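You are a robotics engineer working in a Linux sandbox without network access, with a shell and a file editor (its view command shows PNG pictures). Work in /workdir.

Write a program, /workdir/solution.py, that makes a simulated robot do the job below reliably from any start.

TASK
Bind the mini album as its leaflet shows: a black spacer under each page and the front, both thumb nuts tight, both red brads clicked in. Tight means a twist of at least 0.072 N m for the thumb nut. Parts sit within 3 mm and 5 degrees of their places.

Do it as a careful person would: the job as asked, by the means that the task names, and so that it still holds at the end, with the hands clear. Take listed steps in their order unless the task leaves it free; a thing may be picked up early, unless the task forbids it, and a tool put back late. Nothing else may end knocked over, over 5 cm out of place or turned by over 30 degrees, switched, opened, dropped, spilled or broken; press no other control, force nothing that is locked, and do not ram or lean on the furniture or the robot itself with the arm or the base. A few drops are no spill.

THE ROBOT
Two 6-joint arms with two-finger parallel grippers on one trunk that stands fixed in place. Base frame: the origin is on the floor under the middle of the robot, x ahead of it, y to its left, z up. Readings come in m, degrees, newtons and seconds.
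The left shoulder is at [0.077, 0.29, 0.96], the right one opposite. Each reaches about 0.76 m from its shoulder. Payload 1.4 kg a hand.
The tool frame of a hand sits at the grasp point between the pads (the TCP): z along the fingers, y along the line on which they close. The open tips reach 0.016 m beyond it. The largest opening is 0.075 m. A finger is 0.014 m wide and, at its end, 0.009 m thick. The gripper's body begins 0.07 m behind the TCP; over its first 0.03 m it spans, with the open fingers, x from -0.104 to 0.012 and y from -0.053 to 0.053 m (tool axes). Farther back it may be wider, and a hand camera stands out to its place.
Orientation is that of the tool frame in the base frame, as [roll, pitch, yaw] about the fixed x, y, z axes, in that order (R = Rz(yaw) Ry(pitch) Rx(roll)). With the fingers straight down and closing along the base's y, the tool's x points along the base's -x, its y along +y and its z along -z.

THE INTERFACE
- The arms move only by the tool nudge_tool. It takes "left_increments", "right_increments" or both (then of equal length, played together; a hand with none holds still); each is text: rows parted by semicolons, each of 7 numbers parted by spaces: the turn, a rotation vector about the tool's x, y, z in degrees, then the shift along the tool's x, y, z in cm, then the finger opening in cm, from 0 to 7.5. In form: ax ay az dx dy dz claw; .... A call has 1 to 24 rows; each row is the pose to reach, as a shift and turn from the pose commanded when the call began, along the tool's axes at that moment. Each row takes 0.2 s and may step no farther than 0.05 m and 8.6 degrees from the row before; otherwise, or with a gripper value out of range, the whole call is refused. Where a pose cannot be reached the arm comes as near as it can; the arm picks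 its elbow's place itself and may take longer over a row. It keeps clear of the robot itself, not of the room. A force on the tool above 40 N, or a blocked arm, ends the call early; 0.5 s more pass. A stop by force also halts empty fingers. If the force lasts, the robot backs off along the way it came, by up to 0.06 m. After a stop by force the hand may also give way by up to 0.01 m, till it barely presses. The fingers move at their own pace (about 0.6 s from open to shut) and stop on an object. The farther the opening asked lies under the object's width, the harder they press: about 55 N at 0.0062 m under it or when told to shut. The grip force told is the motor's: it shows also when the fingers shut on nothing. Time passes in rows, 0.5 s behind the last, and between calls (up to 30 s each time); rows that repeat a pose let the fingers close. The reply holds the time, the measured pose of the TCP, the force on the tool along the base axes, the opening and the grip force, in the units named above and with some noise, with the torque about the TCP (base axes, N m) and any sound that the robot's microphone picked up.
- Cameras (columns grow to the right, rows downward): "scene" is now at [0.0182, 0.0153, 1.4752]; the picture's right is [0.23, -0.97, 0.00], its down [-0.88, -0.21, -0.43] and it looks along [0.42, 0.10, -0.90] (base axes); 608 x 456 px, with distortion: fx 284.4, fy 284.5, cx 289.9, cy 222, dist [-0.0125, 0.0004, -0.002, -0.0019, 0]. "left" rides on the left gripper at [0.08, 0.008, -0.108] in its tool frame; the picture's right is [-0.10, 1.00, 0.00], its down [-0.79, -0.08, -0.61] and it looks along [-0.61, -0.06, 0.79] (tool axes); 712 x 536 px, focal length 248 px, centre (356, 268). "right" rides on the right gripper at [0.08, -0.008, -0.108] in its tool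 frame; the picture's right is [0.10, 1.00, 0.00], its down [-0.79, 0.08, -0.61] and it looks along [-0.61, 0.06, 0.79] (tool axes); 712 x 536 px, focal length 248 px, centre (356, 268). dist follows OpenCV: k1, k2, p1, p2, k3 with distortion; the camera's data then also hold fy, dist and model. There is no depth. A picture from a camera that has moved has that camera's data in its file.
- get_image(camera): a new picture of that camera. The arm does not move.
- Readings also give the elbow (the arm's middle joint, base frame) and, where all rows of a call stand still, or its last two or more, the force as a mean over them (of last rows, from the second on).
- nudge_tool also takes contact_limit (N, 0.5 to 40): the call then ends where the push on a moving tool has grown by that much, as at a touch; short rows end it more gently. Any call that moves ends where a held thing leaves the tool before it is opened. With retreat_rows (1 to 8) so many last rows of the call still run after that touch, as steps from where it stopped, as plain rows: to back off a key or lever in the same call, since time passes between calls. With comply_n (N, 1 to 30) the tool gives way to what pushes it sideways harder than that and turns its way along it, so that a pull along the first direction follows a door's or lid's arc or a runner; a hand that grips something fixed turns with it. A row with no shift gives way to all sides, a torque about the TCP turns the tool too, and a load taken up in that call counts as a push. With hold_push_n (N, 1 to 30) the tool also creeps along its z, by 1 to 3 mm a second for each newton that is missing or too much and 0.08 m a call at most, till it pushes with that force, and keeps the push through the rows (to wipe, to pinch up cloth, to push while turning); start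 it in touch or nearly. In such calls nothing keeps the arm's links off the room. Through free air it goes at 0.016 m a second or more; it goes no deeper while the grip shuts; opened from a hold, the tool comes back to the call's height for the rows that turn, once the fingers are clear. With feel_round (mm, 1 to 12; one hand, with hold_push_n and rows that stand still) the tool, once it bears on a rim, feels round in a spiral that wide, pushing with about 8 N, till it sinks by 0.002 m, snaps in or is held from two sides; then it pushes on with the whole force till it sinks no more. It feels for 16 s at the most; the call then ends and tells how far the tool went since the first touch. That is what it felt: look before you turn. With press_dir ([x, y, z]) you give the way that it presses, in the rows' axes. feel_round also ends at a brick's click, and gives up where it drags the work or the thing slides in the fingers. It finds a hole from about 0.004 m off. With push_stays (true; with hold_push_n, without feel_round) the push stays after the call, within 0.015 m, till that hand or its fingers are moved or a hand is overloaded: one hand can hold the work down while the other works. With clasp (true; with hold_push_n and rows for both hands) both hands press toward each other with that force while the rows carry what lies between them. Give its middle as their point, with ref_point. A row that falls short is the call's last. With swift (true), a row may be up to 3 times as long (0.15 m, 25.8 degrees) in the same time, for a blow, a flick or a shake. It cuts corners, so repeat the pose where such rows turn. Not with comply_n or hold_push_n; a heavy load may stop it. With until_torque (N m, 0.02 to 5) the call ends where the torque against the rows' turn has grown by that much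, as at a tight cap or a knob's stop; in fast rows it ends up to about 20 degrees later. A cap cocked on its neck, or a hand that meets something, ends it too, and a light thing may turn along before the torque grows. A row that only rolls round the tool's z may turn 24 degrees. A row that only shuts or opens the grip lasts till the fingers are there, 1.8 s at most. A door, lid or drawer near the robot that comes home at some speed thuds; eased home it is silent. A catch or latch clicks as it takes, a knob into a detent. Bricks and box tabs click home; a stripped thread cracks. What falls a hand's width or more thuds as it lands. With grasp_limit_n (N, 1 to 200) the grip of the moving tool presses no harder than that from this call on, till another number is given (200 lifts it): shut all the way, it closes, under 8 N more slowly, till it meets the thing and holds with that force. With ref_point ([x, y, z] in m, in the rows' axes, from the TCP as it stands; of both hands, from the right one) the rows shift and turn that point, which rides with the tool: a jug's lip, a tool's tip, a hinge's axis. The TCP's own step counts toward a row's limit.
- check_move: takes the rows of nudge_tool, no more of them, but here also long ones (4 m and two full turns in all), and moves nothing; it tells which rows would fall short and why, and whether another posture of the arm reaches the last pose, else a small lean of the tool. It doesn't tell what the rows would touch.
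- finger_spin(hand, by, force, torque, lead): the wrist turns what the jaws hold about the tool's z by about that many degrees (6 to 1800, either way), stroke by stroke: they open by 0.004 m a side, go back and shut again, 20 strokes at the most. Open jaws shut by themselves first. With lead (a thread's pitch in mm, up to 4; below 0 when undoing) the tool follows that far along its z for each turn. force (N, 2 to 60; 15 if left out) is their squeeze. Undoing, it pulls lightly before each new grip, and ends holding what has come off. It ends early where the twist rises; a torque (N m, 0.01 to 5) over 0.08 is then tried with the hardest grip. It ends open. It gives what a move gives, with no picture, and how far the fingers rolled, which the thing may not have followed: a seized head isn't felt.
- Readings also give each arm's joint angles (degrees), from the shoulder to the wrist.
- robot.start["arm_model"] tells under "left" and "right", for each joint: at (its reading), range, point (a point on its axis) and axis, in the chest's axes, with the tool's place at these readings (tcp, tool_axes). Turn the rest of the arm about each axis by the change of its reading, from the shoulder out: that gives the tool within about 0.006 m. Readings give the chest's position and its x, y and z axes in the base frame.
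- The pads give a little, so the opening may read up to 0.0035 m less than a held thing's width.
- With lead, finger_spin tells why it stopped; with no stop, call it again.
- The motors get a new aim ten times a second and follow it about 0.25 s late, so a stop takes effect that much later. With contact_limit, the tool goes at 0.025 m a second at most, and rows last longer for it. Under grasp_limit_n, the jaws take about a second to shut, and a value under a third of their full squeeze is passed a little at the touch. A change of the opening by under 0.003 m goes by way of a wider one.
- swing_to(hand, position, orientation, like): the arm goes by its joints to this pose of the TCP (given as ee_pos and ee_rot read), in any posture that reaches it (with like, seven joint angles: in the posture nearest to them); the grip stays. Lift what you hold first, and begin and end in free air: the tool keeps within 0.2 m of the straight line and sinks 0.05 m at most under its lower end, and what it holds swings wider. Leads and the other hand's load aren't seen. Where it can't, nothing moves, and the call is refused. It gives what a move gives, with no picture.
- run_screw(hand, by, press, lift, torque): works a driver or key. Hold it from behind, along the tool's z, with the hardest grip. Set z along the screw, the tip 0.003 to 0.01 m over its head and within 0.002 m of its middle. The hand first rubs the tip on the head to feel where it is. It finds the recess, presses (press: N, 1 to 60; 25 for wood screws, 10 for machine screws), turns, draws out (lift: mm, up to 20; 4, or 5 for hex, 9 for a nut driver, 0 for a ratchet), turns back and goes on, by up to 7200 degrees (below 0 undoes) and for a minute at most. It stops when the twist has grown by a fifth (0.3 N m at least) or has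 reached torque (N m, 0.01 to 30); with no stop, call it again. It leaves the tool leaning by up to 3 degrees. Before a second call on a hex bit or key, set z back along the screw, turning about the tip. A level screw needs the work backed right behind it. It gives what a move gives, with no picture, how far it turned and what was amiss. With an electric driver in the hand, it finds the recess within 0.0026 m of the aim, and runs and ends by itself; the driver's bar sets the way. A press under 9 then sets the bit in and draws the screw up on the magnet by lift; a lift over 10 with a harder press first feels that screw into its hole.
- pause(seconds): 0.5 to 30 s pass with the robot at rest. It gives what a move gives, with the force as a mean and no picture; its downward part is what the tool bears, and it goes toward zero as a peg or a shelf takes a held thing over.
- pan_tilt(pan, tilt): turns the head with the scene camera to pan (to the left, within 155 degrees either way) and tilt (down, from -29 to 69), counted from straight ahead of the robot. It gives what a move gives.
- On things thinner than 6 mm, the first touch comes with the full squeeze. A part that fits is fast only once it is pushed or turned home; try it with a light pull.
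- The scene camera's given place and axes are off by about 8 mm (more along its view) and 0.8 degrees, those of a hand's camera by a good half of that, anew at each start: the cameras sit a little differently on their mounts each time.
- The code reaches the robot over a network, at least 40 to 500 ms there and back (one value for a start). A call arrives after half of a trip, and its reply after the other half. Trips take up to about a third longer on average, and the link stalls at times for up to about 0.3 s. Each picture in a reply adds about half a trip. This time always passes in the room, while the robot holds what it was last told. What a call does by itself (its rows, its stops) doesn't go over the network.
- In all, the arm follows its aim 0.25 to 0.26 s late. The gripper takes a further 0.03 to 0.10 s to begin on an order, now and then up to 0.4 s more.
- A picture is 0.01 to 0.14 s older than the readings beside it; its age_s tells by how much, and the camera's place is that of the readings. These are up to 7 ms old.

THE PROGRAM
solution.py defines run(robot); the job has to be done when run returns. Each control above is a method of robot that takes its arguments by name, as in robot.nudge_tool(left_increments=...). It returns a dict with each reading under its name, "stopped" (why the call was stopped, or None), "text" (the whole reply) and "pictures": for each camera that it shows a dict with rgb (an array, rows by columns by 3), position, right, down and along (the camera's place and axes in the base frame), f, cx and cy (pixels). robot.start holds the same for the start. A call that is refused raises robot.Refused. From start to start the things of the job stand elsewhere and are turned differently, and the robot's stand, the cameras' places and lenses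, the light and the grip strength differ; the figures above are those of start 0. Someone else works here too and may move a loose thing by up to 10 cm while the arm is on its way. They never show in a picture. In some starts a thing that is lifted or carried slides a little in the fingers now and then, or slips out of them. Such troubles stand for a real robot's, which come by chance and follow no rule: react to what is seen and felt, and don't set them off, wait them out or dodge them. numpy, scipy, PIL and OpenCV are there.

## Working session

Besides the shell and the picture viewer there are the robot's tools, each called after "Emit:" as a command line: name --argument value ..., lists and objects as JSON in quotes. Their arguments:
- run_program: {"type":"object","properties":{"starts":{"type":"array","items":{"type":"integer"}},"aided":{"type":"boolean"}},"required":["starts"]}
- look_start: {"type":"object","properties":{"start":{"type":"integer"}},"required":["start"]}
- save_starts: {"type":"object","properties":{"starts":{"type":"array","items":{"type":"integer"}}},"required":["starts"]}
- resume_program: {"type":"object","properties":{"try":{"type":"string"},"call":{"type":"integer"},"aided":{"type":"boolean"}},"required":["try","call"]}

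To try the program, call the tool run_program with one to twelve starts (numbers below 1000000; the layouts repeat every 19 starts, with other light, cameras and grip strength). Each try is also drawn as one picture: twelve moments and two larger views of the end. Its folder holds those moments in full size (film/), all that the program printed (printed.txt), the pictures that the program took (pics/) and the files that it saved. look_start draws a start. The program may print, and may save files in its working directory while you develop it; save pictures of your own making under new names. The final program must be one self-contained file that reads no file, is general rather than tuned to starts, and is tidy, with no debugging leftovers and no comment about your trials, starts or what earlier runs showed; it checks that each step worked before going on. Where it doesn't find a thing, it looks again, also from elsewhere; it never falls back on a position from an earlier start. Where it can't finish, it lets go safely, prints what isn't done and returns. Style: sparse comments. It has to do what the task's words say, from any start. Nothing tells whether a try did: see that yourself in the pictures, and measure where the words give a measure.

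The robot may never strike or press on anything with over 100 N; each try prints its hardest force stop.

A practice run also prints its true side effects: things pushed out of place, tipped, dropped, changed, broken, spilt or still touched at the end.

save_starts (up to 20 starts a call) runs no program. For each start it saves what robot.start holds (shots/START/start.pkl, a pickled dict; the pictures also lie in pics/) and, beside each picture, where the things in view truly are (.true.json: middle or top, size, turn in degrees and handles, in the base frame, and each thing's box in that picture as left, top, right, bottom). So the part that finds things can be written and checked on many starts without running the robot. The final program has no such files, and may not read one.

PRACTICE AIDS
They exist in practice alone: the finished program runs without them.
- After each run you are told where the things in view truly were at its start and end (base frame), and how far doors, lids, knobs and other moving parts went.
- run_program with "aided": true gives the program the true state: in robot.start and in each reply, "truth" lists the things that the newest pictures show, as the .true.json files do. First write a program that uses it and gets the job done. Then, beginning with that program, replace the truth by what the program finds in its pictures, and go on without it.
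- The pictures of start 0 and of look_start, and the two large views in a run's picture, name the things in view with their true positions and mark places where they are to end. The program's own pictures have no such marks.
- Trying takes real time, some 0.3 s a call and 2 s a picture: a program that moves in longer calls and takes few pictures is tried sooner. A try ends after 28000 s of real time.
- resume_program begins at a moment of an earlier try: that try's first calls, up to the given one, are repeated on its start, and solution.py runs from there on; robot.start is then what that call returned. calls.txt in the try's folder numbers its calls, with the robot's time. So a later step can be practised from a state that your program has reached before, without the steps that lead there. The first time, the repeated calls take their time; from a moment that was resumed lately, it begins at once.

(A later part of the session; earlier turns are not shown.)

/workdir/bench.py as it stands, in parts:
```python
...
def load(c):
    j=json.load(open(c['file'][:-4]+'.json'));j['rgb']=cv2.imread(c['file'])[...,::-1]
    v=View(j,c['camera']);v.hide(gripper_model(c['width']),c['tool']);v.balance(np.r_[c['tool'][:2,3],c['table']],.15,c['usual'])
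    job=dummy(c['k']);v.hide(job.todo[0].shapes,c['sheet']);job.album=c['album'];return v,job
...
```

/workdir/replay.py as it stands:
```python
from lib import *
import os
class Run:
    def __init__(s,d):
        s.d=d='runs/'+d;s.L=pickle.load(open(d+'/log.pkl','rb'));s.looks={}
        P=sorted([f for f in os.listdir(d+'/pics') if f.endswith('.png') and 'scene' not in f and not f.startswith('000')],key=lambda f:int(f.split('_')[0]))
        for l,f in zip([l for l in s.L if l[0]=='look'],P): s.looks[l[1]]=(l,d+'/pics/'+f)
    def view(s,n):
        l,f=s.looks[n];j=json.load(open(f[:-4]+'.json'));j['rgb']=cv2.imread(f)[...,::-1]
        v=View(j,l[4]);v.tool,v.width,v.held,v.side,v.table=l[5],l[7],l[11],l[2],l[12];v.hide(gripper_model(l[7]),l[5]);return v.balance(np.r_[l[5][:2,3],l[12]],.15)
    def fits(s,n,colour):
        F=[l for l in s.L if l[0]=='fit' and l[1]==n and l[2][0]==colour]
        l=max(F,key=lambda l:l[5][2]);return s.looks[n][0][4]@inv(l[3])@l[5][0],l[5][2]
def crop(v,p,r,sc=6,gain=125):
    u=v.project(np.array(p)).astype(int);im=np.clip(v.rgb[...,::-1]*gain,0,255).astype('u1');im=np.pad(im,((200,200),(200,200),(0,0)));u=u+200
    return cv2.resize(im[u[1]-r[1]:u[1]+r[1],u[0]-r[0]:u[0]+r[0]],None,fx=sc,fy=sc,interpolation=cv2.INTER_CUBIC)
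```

```bash
cd /workdir; cat > an68.py <<'E'
import pickle,glob,sys,numpy as np
np.set_printoptions(suppress=True,precision=1,linewidth=200)
rows=[]
for d in sorted(glob.glob('runs/%s_*'%sys.argv[1])):
    L=[l for l in pickle.load(open(d+'/log.pkl','rb')) if l[0]=='sense']
    for k in range(2,len(L)-1):
        a,b=L[k-1],L[k]
        if a[1]==b[1] and a[6]-b[6]>.012:
            dz=(b[3]-a[3])[:3,3]*1000; pre=(a[3]-L[k-2][3])[:3,3]*1000
            rows.append((d[-2:],round(b[7]),round(b[6]*1000,1),dz,pre,a[4],b[4], b[7]-a[7]))
z=np.array([r[3][2] for r in rows]); print(len(z),np.percentile(z,[0,2,10,25,50,75,90,98,100]))
for r in rows:
    if abs(r[3][2])>1.5: print(*r[:7],round(r[7],1))
E
python3 an68.py 017
```

```text
529 [-63.8  -7.4  -1.6  -0.5   0.2   1.3   2.6  16.3  25.5]
19 78 34.3 [188.   41.3 -13. ] [-41.3  18.   -1.9] [0.3, 0.3, 0.2] [-5.0, -3.0, 0.8] 4.9
19 176 33.4 [ 0.1 -1.7 20.5] [ 1.5  0.9 26.7] [3.0, 3.6, -1.5] [-0.5, 0.4, -1.0] 2.5
19 262 56.5 [ 0.   0.7 -2.1] [ -1.8   4.3 -13.4] [-1.2, -0.3, 0.8] [-1.6, -0.4, 0.8] 1.4
19 273 56.7 [-0.2 -0.3 -1.7] [ 0.5  0.3 -2.1] [0.1, -0.2, 1.1] [-1.5, -0.1, 0.3] 1.8
19 612 33.9 [ 73.8 160.    5.6] [ 1.  -1.6 26.4] [-0.2, -2.1, -1.2] [0.8, -1.6, -0.5] 4.8
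19 619 14.8 [-0.3  0.6 -1.5] [  0.6  -0.8 -11.9] [0.6, -0.1, 0.9] [0.1, 0.1, 0.4] 1.3
19 781 17.5 [ 0.4 -0.1  1.5] [3.8 1.5 1.3] [1.7, 2.1, -0.7] [1.1, 0.7, -0.3] 3.4
19 810 17.0 [0.  0.7 1.7] [-0.4  0.6  1.7] [-0.4, -1.2, -1.4] [-0.2, 0.8, -0.5] 2.4
19 836 17.1 [1.4 0.9 1.8] [ 0.2  0.3 -0.4] [-2.9, -4.9, -0.5] [0.6, 2.0, 1.5] 3.8
19 849 16.9 [0.5 2.2 1.5] [ 3.  -0.4  2.7] [-4.9, -4.5, 0.8] [0.6, 1.1, 0.0] 3.3
19 1016 36.2 [108.  103.2 -63.8] [-72.9 -58.2  58.8] [0.1, 0.6, 0.1] [-4.0, -3.5, -0.5] 2.9
19 1108 17.2 [ 1.8  0.9 -2.6] [-0.9 -4.8 -5.7] [0.2, 1.4, -0.3] [-1.4, -0.8, -0.8] 2.4
19 1137 17.4 [-0.7 -0.1 -1.6] [1.  3.8 0.5] [1.3, 1.0, 0.0] [1.2, 0.9, 0.4] 2.4
19 1180 17.3 [0.2 0.7 1.6] [ 2.3 -1.8  0.2] [-5.5, -3.3, 0.1] [0.9, 0.7, -0.1] 3.6
19 1206 16.9 [ 1.1 -0.9  2.3] [0.9 1.3 1.2] [5.3, 4.8, -0.7] [-1.0, 0.0, 0.2] 3.5
20 74 33.2 [0.3 0.4 8.2] [-42.8  19.8  -6.6] [-3.6, -4.2, 0.0] [0.1, 0.1, -1.0] 3.7
20 277 33.6 [-1.  -0.4 14.9] [ 2.2 -0.3 25.3] [-3.4, -3.2, -1.6] [-0.4, 0.3, -1.5] 2.0
20 450 33.8 [-1.8 -1.6  5.2] [ 1.  -0.3 27.6] [4.7, 3.7, -1.2] [-0.3, 0.2, -0.9] 1.9
20 585 33.6 [ 27.7 149.6  -3.2] [ 1.4 -0.6 25.2] [-0.4, 0.0, -2.2] [0.5, -0.7, -0.9] 4.6
20 686 35.8 [-0.7 -0.1 13.8] [ 2.2 -0.1 26. ] [-1.1, 0.7, -1.3] [-1.9, 1.0, -1.2] 2.3
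20 1015 17.2 [-0.6  1.8  2.2] [ 0.8  4.3 -4.3] [-2.0, -0.6, 1.0] [1.6, 0.2, 0.4] 2.9
20 1052 17.5 [0.1 0.7 1.8] [ 0.2  3.5 -1.6] [2.8, 1.5, 0.4] [1.1, 1.6, -0.3] 3.2
21 82 33.9 [185.   39.5 -13. ] [-40.7  20.7  -7.1] [-1.5, -1.8, 1.1] [-9.9, -6.8, -0.3] 5.3
21 99 14.6 [-1.4 -0.5 -4.2] [-1.4  2.8 -1.5] [0.8, -0.3, 0.0] [2.7, 1.4, 0.1] 1.6
21 170 56.6 [-0.7 -1.3 -1.9] [ 1.9 -2.6 -1.5] [0.3, -0.3, 0.3] [-0.3, 0.3, -0.5] 1.5
21 224 33.8 [-1.7 -0.9 17.3] [ 1.5  1.9 27.4] [0.3, 0.7, -1.0] [-0.6, -0.2, -1.3] 2.8
21 296 56.7 [-1.1 -0.8 -1.9] [ -0.2  -0.2 -13.3] [-1.0, 0.1, 1.0] [-3.2, 0.0, -0.3] 2.0
21 309 56.6 [-0.9 -0.2 -2.4] [ -2.    2.9 -16.4] [0.7, 0.0, 0.0] [-0.7, 0.1, 0.1] 2.1
21 381 33.6 [ 0.1  0.  17.2] [-0.1 -0.8 24.1] [-0.7, -0.8, -0.2] [0.2, 1.6, -1.4] 2.7
21 502 33.7 [-0.2 -1.   6.1] [ 2.2 -1.4 28.2] [3.9, 4.2, -1.2] [-3.6, -2.5, -0.5] 2.8
21 515 14.6 [0.2 0.7 1.6] [ -2.6   0.4 -12.4] [5.6, 5.2, 0.3] [-1.6, -1.5, 0.0] 1.5
21 528 14.7 [-0.3 -0.5 -1.8] [-2.7  1.  -3.3] [6.1, 5.2, -0.9] [0.8, 1.6, 0.9] 1.6
21 754 56.7 [-1.7  0.  -1.8] [ -4.2  -0.2 -16.8] [-0.2, 0.6, 1.8] [-1.1, -0.8, -0.2] 2.1
21 853 16.4 [ 0.9 -1.2  1.6] [ 1.  -2.9 -3.9] [-0.9, 0.1, 0.5] [0.0, 0.2, 0.0] 2.3
21 957 17.0 [ 0.  -1.1 -2.1] [-0.1 -0.2 -0.8] [-0.9, 0.0, 0.9] [-0.1, -0.2, 0.0] 2.6
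21 1013 17.3 [0.2 0.6 2.2] [-1.5 -4.5  0.7] [3.6, 6.4, -2.2] [0.1, 0.5, 0.2] 3.8
21 1027 17.0 [ 0.3 -0.2  1.5] [-2.4 -4.6 -0.5] [0.9, 2.1, -0.3] [0.1, 1.0, 0.1] 4.0
21 1069 17.2 [ 1.8 -0.1  1.9] [-5.  -4.1  2.2] [3.5, 6.1, -1.2] [0.2, -0.5, -0.2] 3.9
21 1140 16.8 [0.7 0.1 2.6] [1.8 3.5 0.7] [-6.3, -3.5, 0.9] [-2.1, -1.1, 0.2] 2.3
21 1229 17.4 [ 0.8 -0.2  1.6] [-6.2  0.6  1. ] [3.9, 2.9, -0.4] [0.4, -0.2, -0.5] 4.0
21 1271 17.0 [0.4 0.2 2.4] [-3.4 -3.7 -1.8] [4.3, 4.5, -1.1] [1.2, 0.9, 1.5] 4.0
21 1285 17.5 [ 0.4 -0.4  1.6] [-4.1 -4.4 -2. ] [2.2, 2.2, -1.3] [1.2, 1.4, 0.5] 4.0
21 1327 17.3 [-0.3 -0.6  1.5] [-2.2 -4.  -0.4] [2.2, 2.9, -1.7] [0.7, 0.9, 0.1] 4.1
21 1342 17.2 [0.4 1.1 2. ] [-4.5 -5.  -0.2] [-2.2, -0.8, 1.1] [-0.7, -0.3, -0.2] 4.0
21 1355 16.4 [-0.3  0.4  1.5] [-5.9 -3.  -1.5] [1.3, 1.8, 0.0] [-1.3, -1.3, 1.2] 3.1
22 77 34.1 [195.7  54.2 -10.5] [-42.6  19.5  -7.4] [-3.3, -4.4, 0.7] [-2.5, -0.6, 0.2] 5.1
22 135 56.9 [-0.2 -0.8 -2.1] [-0.3  0.  -0.4] [-0.4, -0.5, 1.5] [-1.1, -1.0, 1.1] 1.7
22 183 33.6 [ 0.7  1.7 25.5] [ 0.7  0.8 25.4] [-4.0, -4.3, -1.0] [6.2, 4.4, -0.9] 3.0
22 194 14.9 [ 0.7 -0.7 -1.7] [  1.    0.3 -13.7] [0.1, 0.3, 0.5] [1.6, 1.0, 0.4] 1.8
22 205 15.0 [-1.4 -0.9 -3.6] [ -1.4  -3.  -17.2] [0.1, 0.0, -0.3] [0.5, 0.9, 1.5] 2.0
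22 216 14.5 [ 0.3 -2.5 -4.5] [ -2.2   1.7 -12.9] [-0.3, -0.6, 0.1] [-6.9, -5.0, 1.4] 1.9
22 278 56.8 [-0.8  0.3 -2.3] [ -0.3   2.7 -13.2] [4.7, 0.0, 0.2] [0.6, 0.4, 1.2] 1.5
22 530 56.5 [-1.1  1.1 -1.5] [ -2.3  -1.4 -14.1] [0.7, 0.5, 0.2] [0.7, 0.2, 1.1] 1.6
22 578 33.5 [ 30.7 178.8  -2.3] [ 1.  -1.  28.1] [-0.1, 0.3, -1.0] [-2.7, 1.5, 0.6] 4.7
22 631 56.6 [-1.2  0.4 -2. ] [ -3.1   2.  -13.9] [0.3, -0.9, 1.7] [-0.2, -0.5, -0.1] 1.6
22 856 17.1 [ 0.   0.6 -2.2] [-0.5 -5.  -4.6] [-0.1, -0.6, 0.3] [-3.0, -4.8, 0.1] 2.6
22 870 17.3 [-0.1  0.3  1.7] [ 3.7 -0.7  1.4] [-0.7, 0.1, 0.0] [1.2, 1.0, -0.3] 3.7
22 922 17.2 [-0.8  0.4  1.6] [ 6.2  2.6 -1. ] [6.0, 6.5, -0.9] [-0.7, -1.2, -0.4] 3.5
22 960 17.6 [0.2 0.9 1.7] [ 3.8  2.9 -2.9] [2.2, 3.3, -0.7] [-0.2, 0.3, 0.0] 3.7
22 1112 17.4 [0.  0.5 1.9] [0.8 0.2 2.3] [1.6, 1.7, -0.9] [-0.4, -0.7, -0.5] 2.5
22 1151 17.3 [ 0.7 -0.2  1.7] [ 4.9 -1.1 -3.2] [-0.3, -0.8, -0.8] [-0.6, -1.0, 0.1] 3.7
22 1190 16.9 [-0.3  0.1  1.8] [ 5.6 -0.6 -1.9] [0.3, 1.3, 0.6] [0.1, -0.1, -0.2] 3.6
23 74 34.3 [185.2  55.4  -2.4] [-44.4  22.   -8.1] [-4.4, -3.4, 1.1] [10.7, 6.2, -0.5] 5.0
23 131 56.5 [-0.9 -1.  -2.2] [ -3.7   0.  -16.5] [2.7, 3.7, 0.0] [-0.2, -0.3, 0.3] 1.5
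23 148 0.0 [ 1.8  0.  10.6] [  84.5 -168.3    0.7] [-5.3, -5.5, 0.0] [-3.9, -2.0, -0.9] 1.4
24 71 34.0 [211.5  66.2 -25.3] [-39.4  19.4  -6.3] [0.3, -0.2, 0.3] [-7.6, -4.4, -0.9] 5.1
24 162 35.8 [-0.3  0.2 18.1] [ 1.3  1.8 27.3] [-4.6, -3.9, -1.1] [0.9, 0.4, -2.8] 1.6
24 180 14.9 [1.2 0.9 2.8] [1.  5.2 5.9] [-2.6, -2.8, -0.4] [3.9, 3.1, 0.5] 1.5
24 188 14.5 [-1.4 -0.3 -2.8] [ -3.5   2.8 -16.2] [-2.2, -2.2, 1.8] [-3.3, -2.3, 1.0] 1.6
24 251 56.8 [0.9 0.1 2.3] [-0.9 -2.2  0.6] [-6.1, -0.9, 0.2] [-6.1, -1.0, -0.8] 1.6
24 260 56.5 [-0.9  0.  -2.3] [ -1.5  -3.  -15.3] [1.7, 0.1, -0.1] [1.0, 0.6, 0.0] 1.6
24 357 33.5 [-0.4 -0.2 13.6] [-0.8  0.2 25.2] [-0.9, -0.4, -1.4] [3.0, 2.9, -0.1] 1.9
24 435 56.7 [2.6 0.3 4.6] [ 0.5 -0.2  2.5] [-4.5, -2.0, -1.0] [-6.5, -2.2, 1.0] 1.6
24 491 35.1 [-0.7 -0.8 10.2] [-0.8 -1.1 25.7] [0.0, -0.3, -1.8] [-0.2, 0.3, -1.5] 1.9
24 504 14.8 [-1.3 -1.7 -4.1] [ -4.2   4.3 -14.7] [-0.3, -0.1, 0.1] [-7.6, -8.7, 0.9] 1.6
24 513 14.7 [-0.5 -1.1 -2.3] [ -3.1  -2.4 -15.5] [2.4, 1.9, 1.1] [2.9, 2.6, 0.6] 1.6
24 619 56.7 [-1.2  0.5 -2.4] [-0.8 -0.9 -0.3] [0.6, -0.2, 0.3] [0.7, -1.7, 0.8] 1.4
24 665 33.7 [1.2 0.  4.5] [ 0.4 -1.  25.8] [-4.4, 3.8, -1.3] [2.1, -2.8, -0.7] 1.9
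24 972 35.6 [ 50.5  36.6 -50.9] [-0.7 -0.5 -2.2] [-4.1, -1.0, -0.3] [9.9, 3.5, 0.0] 2.4
24 1134 17.0 [ 0.2 -0.9  1.9] [ 2.3 -4.3  2.5] [1.1, 1.8, 0.2] [1.8, 1.8, -0.2] 2.4
24 1159 16.9 [0.1 0.6 2.5] [5.5 9.3 5.7] [2.1, 2.6, 0.4] [-1.1, -1.9, 0.1] 3.2
24 1184 17.5 [ 0.8 -0.3  2.4] [ 2.2 10.2  3.6] [1.7, 1.8, 0.1] [0.6, 2.0, 0.9] 3.5
24 1196 17.2 [ 0.2 -0.7  1.7] [5.5 8.9 2.5] [0.2, 1.2, -0.3] [-0.2, -0.8, 0.4] 3.2
24 1209 17.1 [-0.1  0.   2.7] [5.2 7.8 2.5] [-0.4, -0.6, -0.4] [0.5, -1.1, 0.2] 3.3
24 1221 16.9 [-0.4 -0.1  3. ] [5.6 7.3 1.3] [-1.2, -1.2, 1.1] [-1.0, -0.7, -0.4] 3.1
24 1314 16.3 [1.1 1.2 1.6] [1.5 1.8 1.7] [-1.2, -0.4, -0.5] [2.1, 3.0, 2.0] 2.6
24 1323 16.3 [-0.7 -1.2 -2. ] [ 0.4 -0.1 -5.6] [0.2, -0.6, 0.3] [-3.4, -3.4, -0.2] 2.4
24 1333 16.1 [-0.7 -0.2 -1.6] [-0.2  0.8 -7.9] [0.0, -1.1, 0.1] [0.7, -0.5, 1.4] 2.4
24 1404 17.3 [-0.5 -0.1  1.7] [10.1  7.   1.9] [2.3, 3.2, -1.5] [1.8, 0.5, -0.4] 2.9
25 71 33.8 [193.9  58.6 -16.9] [-43.6  21.6  -8.7] [-2.4, -1.1, -0.3] [-12.8, -6.6, -0.3] 5.8
25 81 14.6 [-0.1  0.  -1.8] [ -1.6  -1.6 -18.5] [-2.2, 0.2, 0.5] [-3.0, -1.0, 0.3] 1.3
25 295 33.5 [-1.  -0.4 12.4] [ 1.   1.1 26.6] [-0.2, -0.5, -0.1] [3.0, 1.5, -1.4] 2.5
25 306 14.4 [-1.3 -0.5 -1.7] [-0.2  0.  -3.3] [7.8, 6.5, -0.3] [-1.2, -1.3, -0.1] 1.3
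25 447 33.6 [-0.2 -0.3  7.3] [-0.6  0.6 27.1] [0.7, 0.3, -1.3] [1.2, 1.0, -0.5] 2.4
25 1143 35.7 [ 0.  -0.2  8.2] [ 0.5  0.1 25.5] [0.2, -0.2, -0.8] [-0.5, -0.3, -1.5] 2.4
25 1262 17.2 [-0.2 -0.6  3.6] [-2.  -2.3  2.4] [-0.2, -0.2, -1.3] [-1.2, 0.6, 0.3] 2.4
25 1351 17.0 [-0.4  0.7  1.8] [ 7.6 -2.   5. ] [1.8, -0.5, -0.8] [1.3, -1.5, 1.0] 3.4
26 83 33.6 [0.  0.  6.3] [-42.2  22.4  -6.4] [-0.2, -0.3, 0.5] [0.5, 0.6, -1.2] 4.5
26 160 57.1 [-0.7 -1.1 -2. ] [ -3.8   3.4 -14. ] [4.4, 7.5, -1.2] [-0.3, -1.4, 0.5] 2.0
26 172 57.1 [-0.7 -0.8 -2.9] [ 0.3 -1.  -2.9] [0.1, 1.6, 0.9] [1.0, 0.3, 1.0] 2.0
26 244 33.8 [ 0.2 -0.1 22.4] [-0.7  0.3 26.3] [-0.9, -1.5, -1.1] [-0.4, 0.4, -1.5] 2.8
26 374 33.6 [ 0.6 -1.5  6.4] [ 0.5  2.1 29.5] [5.8, 5.1, -1.7] [4.1, 4.5, -0.5] 2.9
26 391 14.5 [1.9 0.7 4. ] [ 0.4 -3.2 -2.8] [-2.1, -1.4, -0.5] [-2.6, -1.7, 0.4] 1.5
26 410 14.5 [0.5 0.8 2.4] [-1.5 -1.1 -1.6] [-0.1, -1.3, 0.6] [-1.9, -2.1, 0.2] 1.5
26 522 33.7 [0.7 0.1 8.5] [-1.2 -0.6 25. ] [0.5, -0.2, -0.2] [0.4, -0.5, -0.7] 2.9
26 535 14.8 [0.1 0.7 2.2] [-2.6  1.3 -0.8] [-0.7, -0.2, 0.5] [-1.4, -0.5, 0.2] 1.6
26 697 33.6 [-1.4 -0.4  5.8] [ 1.1 -0.3 26.6] [0.7, 1.4, -1.0] [-2.9, -4.0, -1.6] 2.7
26 937 17.1 [-0.1  0.2  2.7] [-3.5  2.3 -3. ] [2.7, 3.0, -1.5] [0.5, -0.4, -0.6] 3.7
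26 951 16.8 [0.4 1.4 1.9] [-6.9  3.7 -2.5] [-3.3, -5.1, -0.4] [0.1, 1.8, 0.7] 3.5
26 965 17.1 [0.3 0.6 3.2] [-4.8  4.2 -3.5] [1.2, 0.3, -1.6] [-0.3, -1.8, -0.3] 3.7
26 979 17.5 [-1.5  0.9  1.9] [-3.2  4.2 -1.9] [-1.9, -0.8, 0.4] [1.0, 0.2, 0.0] 3.9
26 1008 17.1 [-0.3  0.2  1.8] [-2.8  3.8 -0.8] [1.7, 2.0, -1.7] [0.3, 1.3, -1.3] 3.9
26 1273 17.3 [0.7 0.9 1.7] [-2.   3.5 -0.6] [3.8, 3.1, -0.1] [0.3, 0.8, 0.6] 4.0
26 1287 17.2 [0.8 0.  1.9] [-4.1  3.4 -3.6] [2.1, 2.3, 1.1] [-4.9, -3.7, -0.1] 3.8
27 72 34.2 [211.1  66.6 -23.6] [-40.5  23.   -6.3] [-3.8, -2.9, 0.2] [-6.8, -3.4, 0.3] 5.4
27 291 35.1 [-0.8  1.3 16.8] [-0.2 -0.6 25.9] [1.8, 1.8, -0.4] [-3.7, -5.2, -1.2] 2.1
27 304 14.7 [-0.2 -1.1 -2.5] [ 1.9 -2.1 -3. ] [-3.5, -1.9, 0.7] [-5.3, -4.2, -0.1] 1.6
27 361 56.9 [-1.1 -1.3 -2.3] [  0.6  -2.6 -14.3] [6.3, 2.2, -0.3] [-1.8, -0.5, 0.5] 1.4
27 409 34.0 [ 0.4  0.8 13.4] [ 1.4  0.2 25. ] [0.1, 0.1, -2.4] [-2.3, -1.1, -1.4] 2.1
27 422 14.8 [-1.5 -0.1 -4.9] [-0.4  1.3 -0.3] [-1.6, -1.3, 1.9] [2.3, 2.8, 0.8] 1.7
27 431 14.4 [0.4 0.2 1.8] [1.9 1.4 3.3] [-0.5, -1.3, -0.1] [1.3, 1.2, 0.8] 1.7
27 589 33.9 [0.1 0.4 4.4] [-0.2  0.7 24.3] [0.8, -0.4, -1.2] [1.0, -0.3, 0.0] 2.0
27 708 16.5 [0.7 0.1 3.6] [-1.3  1.3 -1.5] [2.8, -0.3, 0.1] [-0.8, -0.5, -0.6] 1.9
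27 807 17.1 [0.3 0.1 2.3] [4.4 9.  3.4] [-3.8, -5.1, -0.6] [0.9, 1.0, 1.2] 3.5
27 856 16.8 [-0.1  0.3  2. ] [5.3 6.  4.2] [3.3, 4.6, -0.8] [0.1, 0.1, 0.1] 2.9
27 880 17.1 [ 0.5 -0.2  2.1] [3.5 6.4 4.2] [1.3, 0.3, -1.4] [-1.3, -1.5, -0.2] 3.1
27 892 16.6 [0.7 0.6 2. ] [0.4 5.7 3.1] [2.2, 1.2, 0.4] [-0.4, -0.3, -0.6] 2.2
27 1002 17.1 [ 0.  -0.9 -2.4] [ 0.6 -1.3 -1.5] [-0.2, 1.7, 1.2] [-2.1, -0.6, 0.5] 2.5
27 1014 17.3 [1.8 0.8 1.8] [4.9 2.  3.7] [-2.7, -3.8, 0.2] [-0.1, -0.8, -0.5] 3.2
27 1027 17.0 [1.4 1.3 2.7] [4.2 1.2 3.7] [2.0, 2.3, -0.5] [0.9, 0.6, -0.6] 3.2
27 1039 17.3 [-0.2  0.8  2.3] [7.  2.8 5.4] [-1.2, -1.1, 0.8] [0.6, 0.6, 0.0] 3.4
27 1052 17.1 [ 0.8 -0.1  1.6] [4.2 3.7 4.1] [5.9, 5.3, -0.6] [-1.0, 0.2, -0.5] 3.2
27 1077 17.4 [1.2 0.8 2.6] [5.2 5.2 6.2] [1.3, 0.7, 1.1] [0.1, 1.6, -0.2] 3.4
27 1090 17.0 [0.7 0.7 2.8] [5.2 1.3 1.8] [1.3, 0.3, 0.1] [1.1, -0.2, 0.7] 3.5
28 68 34.1 [202.8  73.8 -13.7] [-43.2  21.9  -4.9] [-6.1, -5.5, -0.8] [-4.4, -2.8, -0.3] 5.4
28 169 33.6 [-1.1  1.8 21.8] [ 0.9 -1.6 24.1] [-3.2, 3.3, 0.2] [-0.7, 1.4, -0.5] 1.9
28 267 33.4 [ 0.8  0.2 15.9] [ 0.2  0.2 25.9] [-0.5, -0.4, -0.7] [-0.2, -0.2, -1.1] 2.1
28 567 33.4 [ 26.8 181.5  -3.1] [ 1.  -0.6 28.4] [0.0, -0.4, -0.4] [2.9, -2.5, 0.3] 4.4
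28 573 14.8 [-1.7  0.3 -1.7] [ -1.3  -2.7 -14.2] [1.1, -0.3, 1.4] [-1.8, 1.3, 0.2] 1.2
28 673 35.4 [-1.9  1.8  5.3] [ 1.4 -1.1 27.8] [2.0, -2.1, -0.5] [-0.1, 0.3, -1.4] 2.4
28 721 16.8 [-0.4  0.3 -1.6] [-2.  -1.7 -2. ] [-0.4, 0.3, 0.2] [2.2, -0.3, -0.5] 2.1
28 861 17.1 [0.1 0.2 2.2] [-2.6 -0.1 -2.2] [3.6, -4.8, 0.3] [-0.5, 0.2, -0.5] 3.0
28 918 16.4 [ 0.1  0.3 -1.5] [-0.8  1.  -7.3] [-1.2, -0.8, 0.6] [-2.2, -1.2, 0.1] 1.4
28 1022 17.2 [0.9 0.4 2.3] [-1.8  2.   0.7] [-0.6, -1.1, 0.3] [-2.3, -2.1, -0.1] 2.4
28 1034 17.3 [-0.5 -0.1  3. ] [ 6.8 -0.3 -1.8] [0.2, 1.4, 0.1] [0.0, 0.7, -0.4] 3.2
28 1071 17.0 [-0.2  0.5  1.7] [2.7 2.  1.8] [2.3, 1.7, -0.4] [-2.4, -1.9, -0.8] 3.0
28 1305 13.0 [-0.3  0.7  2.7] [-2.  -1.2  0.7] [-0.9, -1.2, 0.4] [1.1, 1.1, 0.3] 1.1
29 85 34.0 [206.9  61.3 -10.7] [-40.   19.7  -7. ] [-2.5, -2.8, -0.7] [-6.8, -3.6, -1.5] 5.4
29 152 56.9 [ 0.3 -0.9 -1.5] [  3.5   0.5 -12.7] [0.0, 0.2, 0.3] [1.3, 3.1, 1.1] 1.5
29 194 33.6 [ 0.4 -0.7 21.6] [ 1.2  0.2 26.3] [-0.2, -0.2, -0.6] [0.0, 0.7, -1.0] 2.7
29 218 14.5 [0.8 0.5 2.2] [-2.8 -1.9 -1.8] [2.7, 2.9, -0.5] [-1.0, -0.3, 0.4] 1.5
29 243 14.5 [1.1 0.7 2.8] [ -6.4  -4.5 -14.8] [6.4, 5.3, -1.8] [-2.3, -1.7, -0.4] 1.5
29 474 33.7 [-0.6 -0.7 20.5] [ 0.2 -0.6 19.3] [-0.4, 0.8, -1.3] [0.3, 0.6, -1.9] 2.9
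29 493 14.5 [-0.1  0.  -3.5] [ 2.6 -1.9 -3.2] [-3.8, -2.5, 0.6] [3.6, 3.4, 0.6] 1.6
29 618 33.6 [-0.3 -0.8  7.4] [ 0.   0.1 26.9] [-0.1, -1.0, -1.0] [3.7, 3.3, -0.7] 2.8
29 785 33.4 [ 52.8 155.9  -2.3] [ 1.4 -1.1 28.7] [0.4, -0.3, -0.3] [0.4, -0.6, -1.4] 5.4
29 793 14.5 [-0.8  0.5 -2.1] [ -0.5   2.5 -12.8] [2.9, -3.0, 0.3] [-1.7, 0.6, 1.5] 1.6
29 1103 17.5 [-0.3 -0.7 -2. ] [ 0.9 -2.8 -1.7] [-0.9, -2.0, 1.2] [1.1, 1.2, 0.9] 2.8
29 1116 17.3 [0.3 1.3 3.8] [-2.4 -0.2  0. ] [-1.0, -4.0, -0.9] [0.8, -1.1, -0.5] 3.7
29 1145 16.9 [-0.1  0.5  2.2] [-5.2  2.9 -1.9] [2.6, 3.8, 0.0] [-0.2, -0.5, 0.1] 4.1
29 1229 16.6 [-0.4  1.5  1.8] [-0.7  3.9 -0.6] [4.6, 6.7, -1.9] [3.0, 4.6, 0.3] 3.1
29 1277 36.1 [111.1 -75.7 -63.8] [-51.8 -15.1  57. ] [6.4, 2.7, 1.9] [-12.1, -2.5, -1.3] 3.5
29 1388 17.3 [-0.1 -0.2  1.8] [-3.   7.3 -2.5] [-1.4, -2.5, -0.1] [1.0, 0.2, -0.4] 3.8
30 73 33.6 [191.4  59.3   6.3] [-40.5  21.4  -9.6] [-3.9, -2.3, -0.2] [1.1, 0.1, 0.3] 5.1
30 183 33.5 [ 0.   0.2 19.9] [-0.6 -0.7 26.8] [-0.1, -0.2, -1.1] [0.6, 0.5, -1.0] 2.2
30 292 33.9 [-0.2 -1.2 14.7] [-0.1 -0.4 25.1] [0.8, -0.7, -0.5] [-0.9, -0.3, -1.1] 2.4
30 438 33.4 [0.3 0.  6.9] [ 0.8  0.9 27.2] [-0.2, 0.1, -1.4] [-0.2, 0.4, -1.7] 2.5
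30 582 56.4 [ 0.2 -0.2 -2.3] [ 1.8 -0.4 -0.6] [-0.8, -1.0, 1.0] [0.3, 1.1, 1.1] 1.9
30 727 35.6 [-0.2  0.  10.1] [-0.1 -0.6 24.1] [-3.0, 3.5, -1.2] [0.7, 0.3, -0.7] 2.2
30 836 16.7 [-0.1  0.   2. ] [-0.3  0.1  1.7] [2.8, -1.1, -0.2] [-1.6, 0.5, 0.2] 3.6
30 862 17.6 [0.3 0.  1.8] [-2.  -0.6  1.1] [2.1, -1.1, 0.3] [-1.2, 1.4, 0.0] 3.6
30 1036 17.3 [-1.6 -1.2  2.5] [-1.2  6.9 -1.1] [2.2, 1.7, -0.6] [0.6, 0.2, 0.4] 4.7
30 1105 17.4 [0.8 0.8 1.7] [0.5 1.2 0.1] [3.3, 2.4, 0.3] [0.2, -0.5, 0.0] 3.6
30 1117 17.1 [0.2 0.9 2. ] [ 0.3  0.5 -0.9] [2.1, 0.5, 0.4] [-1.5, -1.9, -0.7] 3.3
30 1287 13.0 [0.1 1.1 1.7] [-1.6 -0.1 -0.4] [-5.6, -2.7, 0.9] [-3.0, -1.4, 1.0] 1.9
```

```bash
cd /workdir; cat an65.py | head -60; sed -n 1,40p bench.py
```

```text
from bench import *
import multiprocessing as mp
C=pickle.load(open('cases2.pkl','rb'));U=spread(1,1,1,1)
C=[c for i,c in enumerate(C) if i%2==0 or abs(twist(inv(c['ref'])@c['camera']@c['rel'])[2])>2.8*MM]
def model(job,top,low,back=1):
    sheets=job.done;m=back_model();m=m[:1]+placed(m[1:],np.eye(4),back if len(sheets)>2 else 1)
    for s in sheets:
        w=top if s in sheets[-2:] else low
        m+=[x._replace(side=x.side*(w>0)) for x in placed(s.shapes if s in sheets[-2:] else s.shapes[:1],s.seat,w)]
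    return m+posts(job.height/MM)
V={'cur':(.5,.5,1,1.5,1),'top.5':(.5,0,0.01,1.5,1),'top.2':(.2,0,.01,1.5,1),'holder':(0,0,.01,1.5,1),'top.2 tight':(.2,0,.01,.3,1),'top.2 tight nosettle':(.2,0,.01,.3,0),'top.5 tight':(.5,0,.01,.3,1)}
P=np.diag(spread(1.2,1.2,.4,.25)**2)
def one(a):
    i,c=a;v,job=load(c);rng=np.random.default_rng(i);e=rng.normal(size=6)*spread(1.5,1.5,.4,.25);g=c['ref']@pose(e[:3],e[3:]);out=[]
    for top,low,back,tilt,st in V.values():
        m=model(job,top,low,back);f=fit(v,m,g,spread(3,3,tilt,2 if tilt>1 else .4),(7,5,4,3,2,1.5))
        if st: f=settle(v,m,f)
        N=5*inv(f.info+np.diag(spread(50,50,30,30)**-2))+np.diag(spread(.15,.25,.1,.05)**2)
        x=P@inv(P+N)@twist(inv(g)@f.T);T=g@pose(x[:3],x[3:]);D=inv(c['ref'])@T
        p=np.array([0,20.5,35])*MM;out.append(np.r_[(apply(D,p)-p)/MM,turn_of(D)/DEG,f.score])
    return out
if __name__=='__main__':
    with mp.Pool(2) as p: R=np.array(p.map(one,list(enumerate(C))))
    pickle.dump((C,R),open('r65.pkl','wb'))
    for k,name in enumerate(V):
        print(name,len(R),'score',np.percentile(R[:,k,6],[2,10,50]));print(np.percentile(abs(R[:,k,:6]),[50,90,98],axis=0).ravel())
from replay import *
import sys,re
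def dummy(k,capped=0):
    j=Job.__new__(Job); j.height=0.;j.todo=[];j.done=[]
    for name in PAGES+('front',):
        shapes,t=(front_model(),COVER) if name=='front' else (page_model(name),CARD)
        j.todo+=[Sheet('spacer',spacer_model(),16,STRIP),Sheet(name,shapes,2*HALF_WIDTH,t)]
    j.todo+=[Knob('nut',nut_model(),18,0,(s*HOLE_X,HOLE_Y),3) for s in (-1,1)]+[Knob('brad',brad_model(),14.4,BLOCK,(s*BRAD_X,BRAD_Y),1.5) for s in (-1,1)]
    for _ in range(k):
        p=j.todo[0];p.seat=j.seat(p);j.height+=p.thickness if isinstance(p,Sheet) else 0
        if p.name=='nut': p.arm=1
        j.done.append(j.todo.pop(0))
    return j
def cases(run):
    R=Run(run);k=-1;last=None;out=[];seen=set();truth=None;usual={}
    for side in ('left','right'): usual[side]=np.median([R.view(n).grey for n in [n for n in R.looks if R.looks[n][0][2]==side][:5]],axis=0)
    order=['spacer','blue','spacer','red','spacer','cream','spacer','green','spacer','front']
    for l in open(R.d+'/trace.txt'):
        if '====' in l:
            name=l.split()[3]
            if name!=last: k+=1;last=name
            if name=='nut': break
        m=re.search(r' o(\d+) walnut',l)
        if m and k>=0:
            n=int(m[1]);L=R.looks[n][0]
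            if L[11] is None or n in seen: continue
            seen.add(n)
            F=[f for f in R.L if f[0]=='fit' and f[1]==n]
            W=[f for f in F if f[2][0]=='walnut'];S=[f for f in F if f[2][0]!='walnut']
            if not S: continue
            out.append(dict(run=run,n=n,k=k,file=R.looks[n][1],camera=L[4],tool=L[5],width=L[7],table=L[12],usual=usual[L[2]],side=L[2],album=W[0][4],sheet=max(S,key=lambda f:f[5][2])[5][0],old=max(W,key=lambda f:f[5][2])[5][0]))
    return out
def load(c):
    j=json.load(open(c['file'][:-4]+'.json'));j['rgb']=cv2.imread(c['file'])[...,::-1]
    v=View(j,c['camera']);v.hide(gripper_model(c['width']),c['tool']);v.balance(np.r_[c['tool'][:2,3],c['table']],.15,c['usual'])
    job=dummy(c['k']);v.hide(job.todo[0].shapes,c['sheet']);job.album=c['album'];return v,job
if __name__=='__main__':
    C=[c for s in range(19,31) for c in cases('017_start%d'%s)];pickle.dump(C,open('cases.pkl','wb'));print(len(C))
    D=np.array([twist(inv(c['album'])@c['old'])/spread(1,1,1,1) for c in C])
    print(np.percentile(abs(D),[50,90,97,99,100],axis=0))
```

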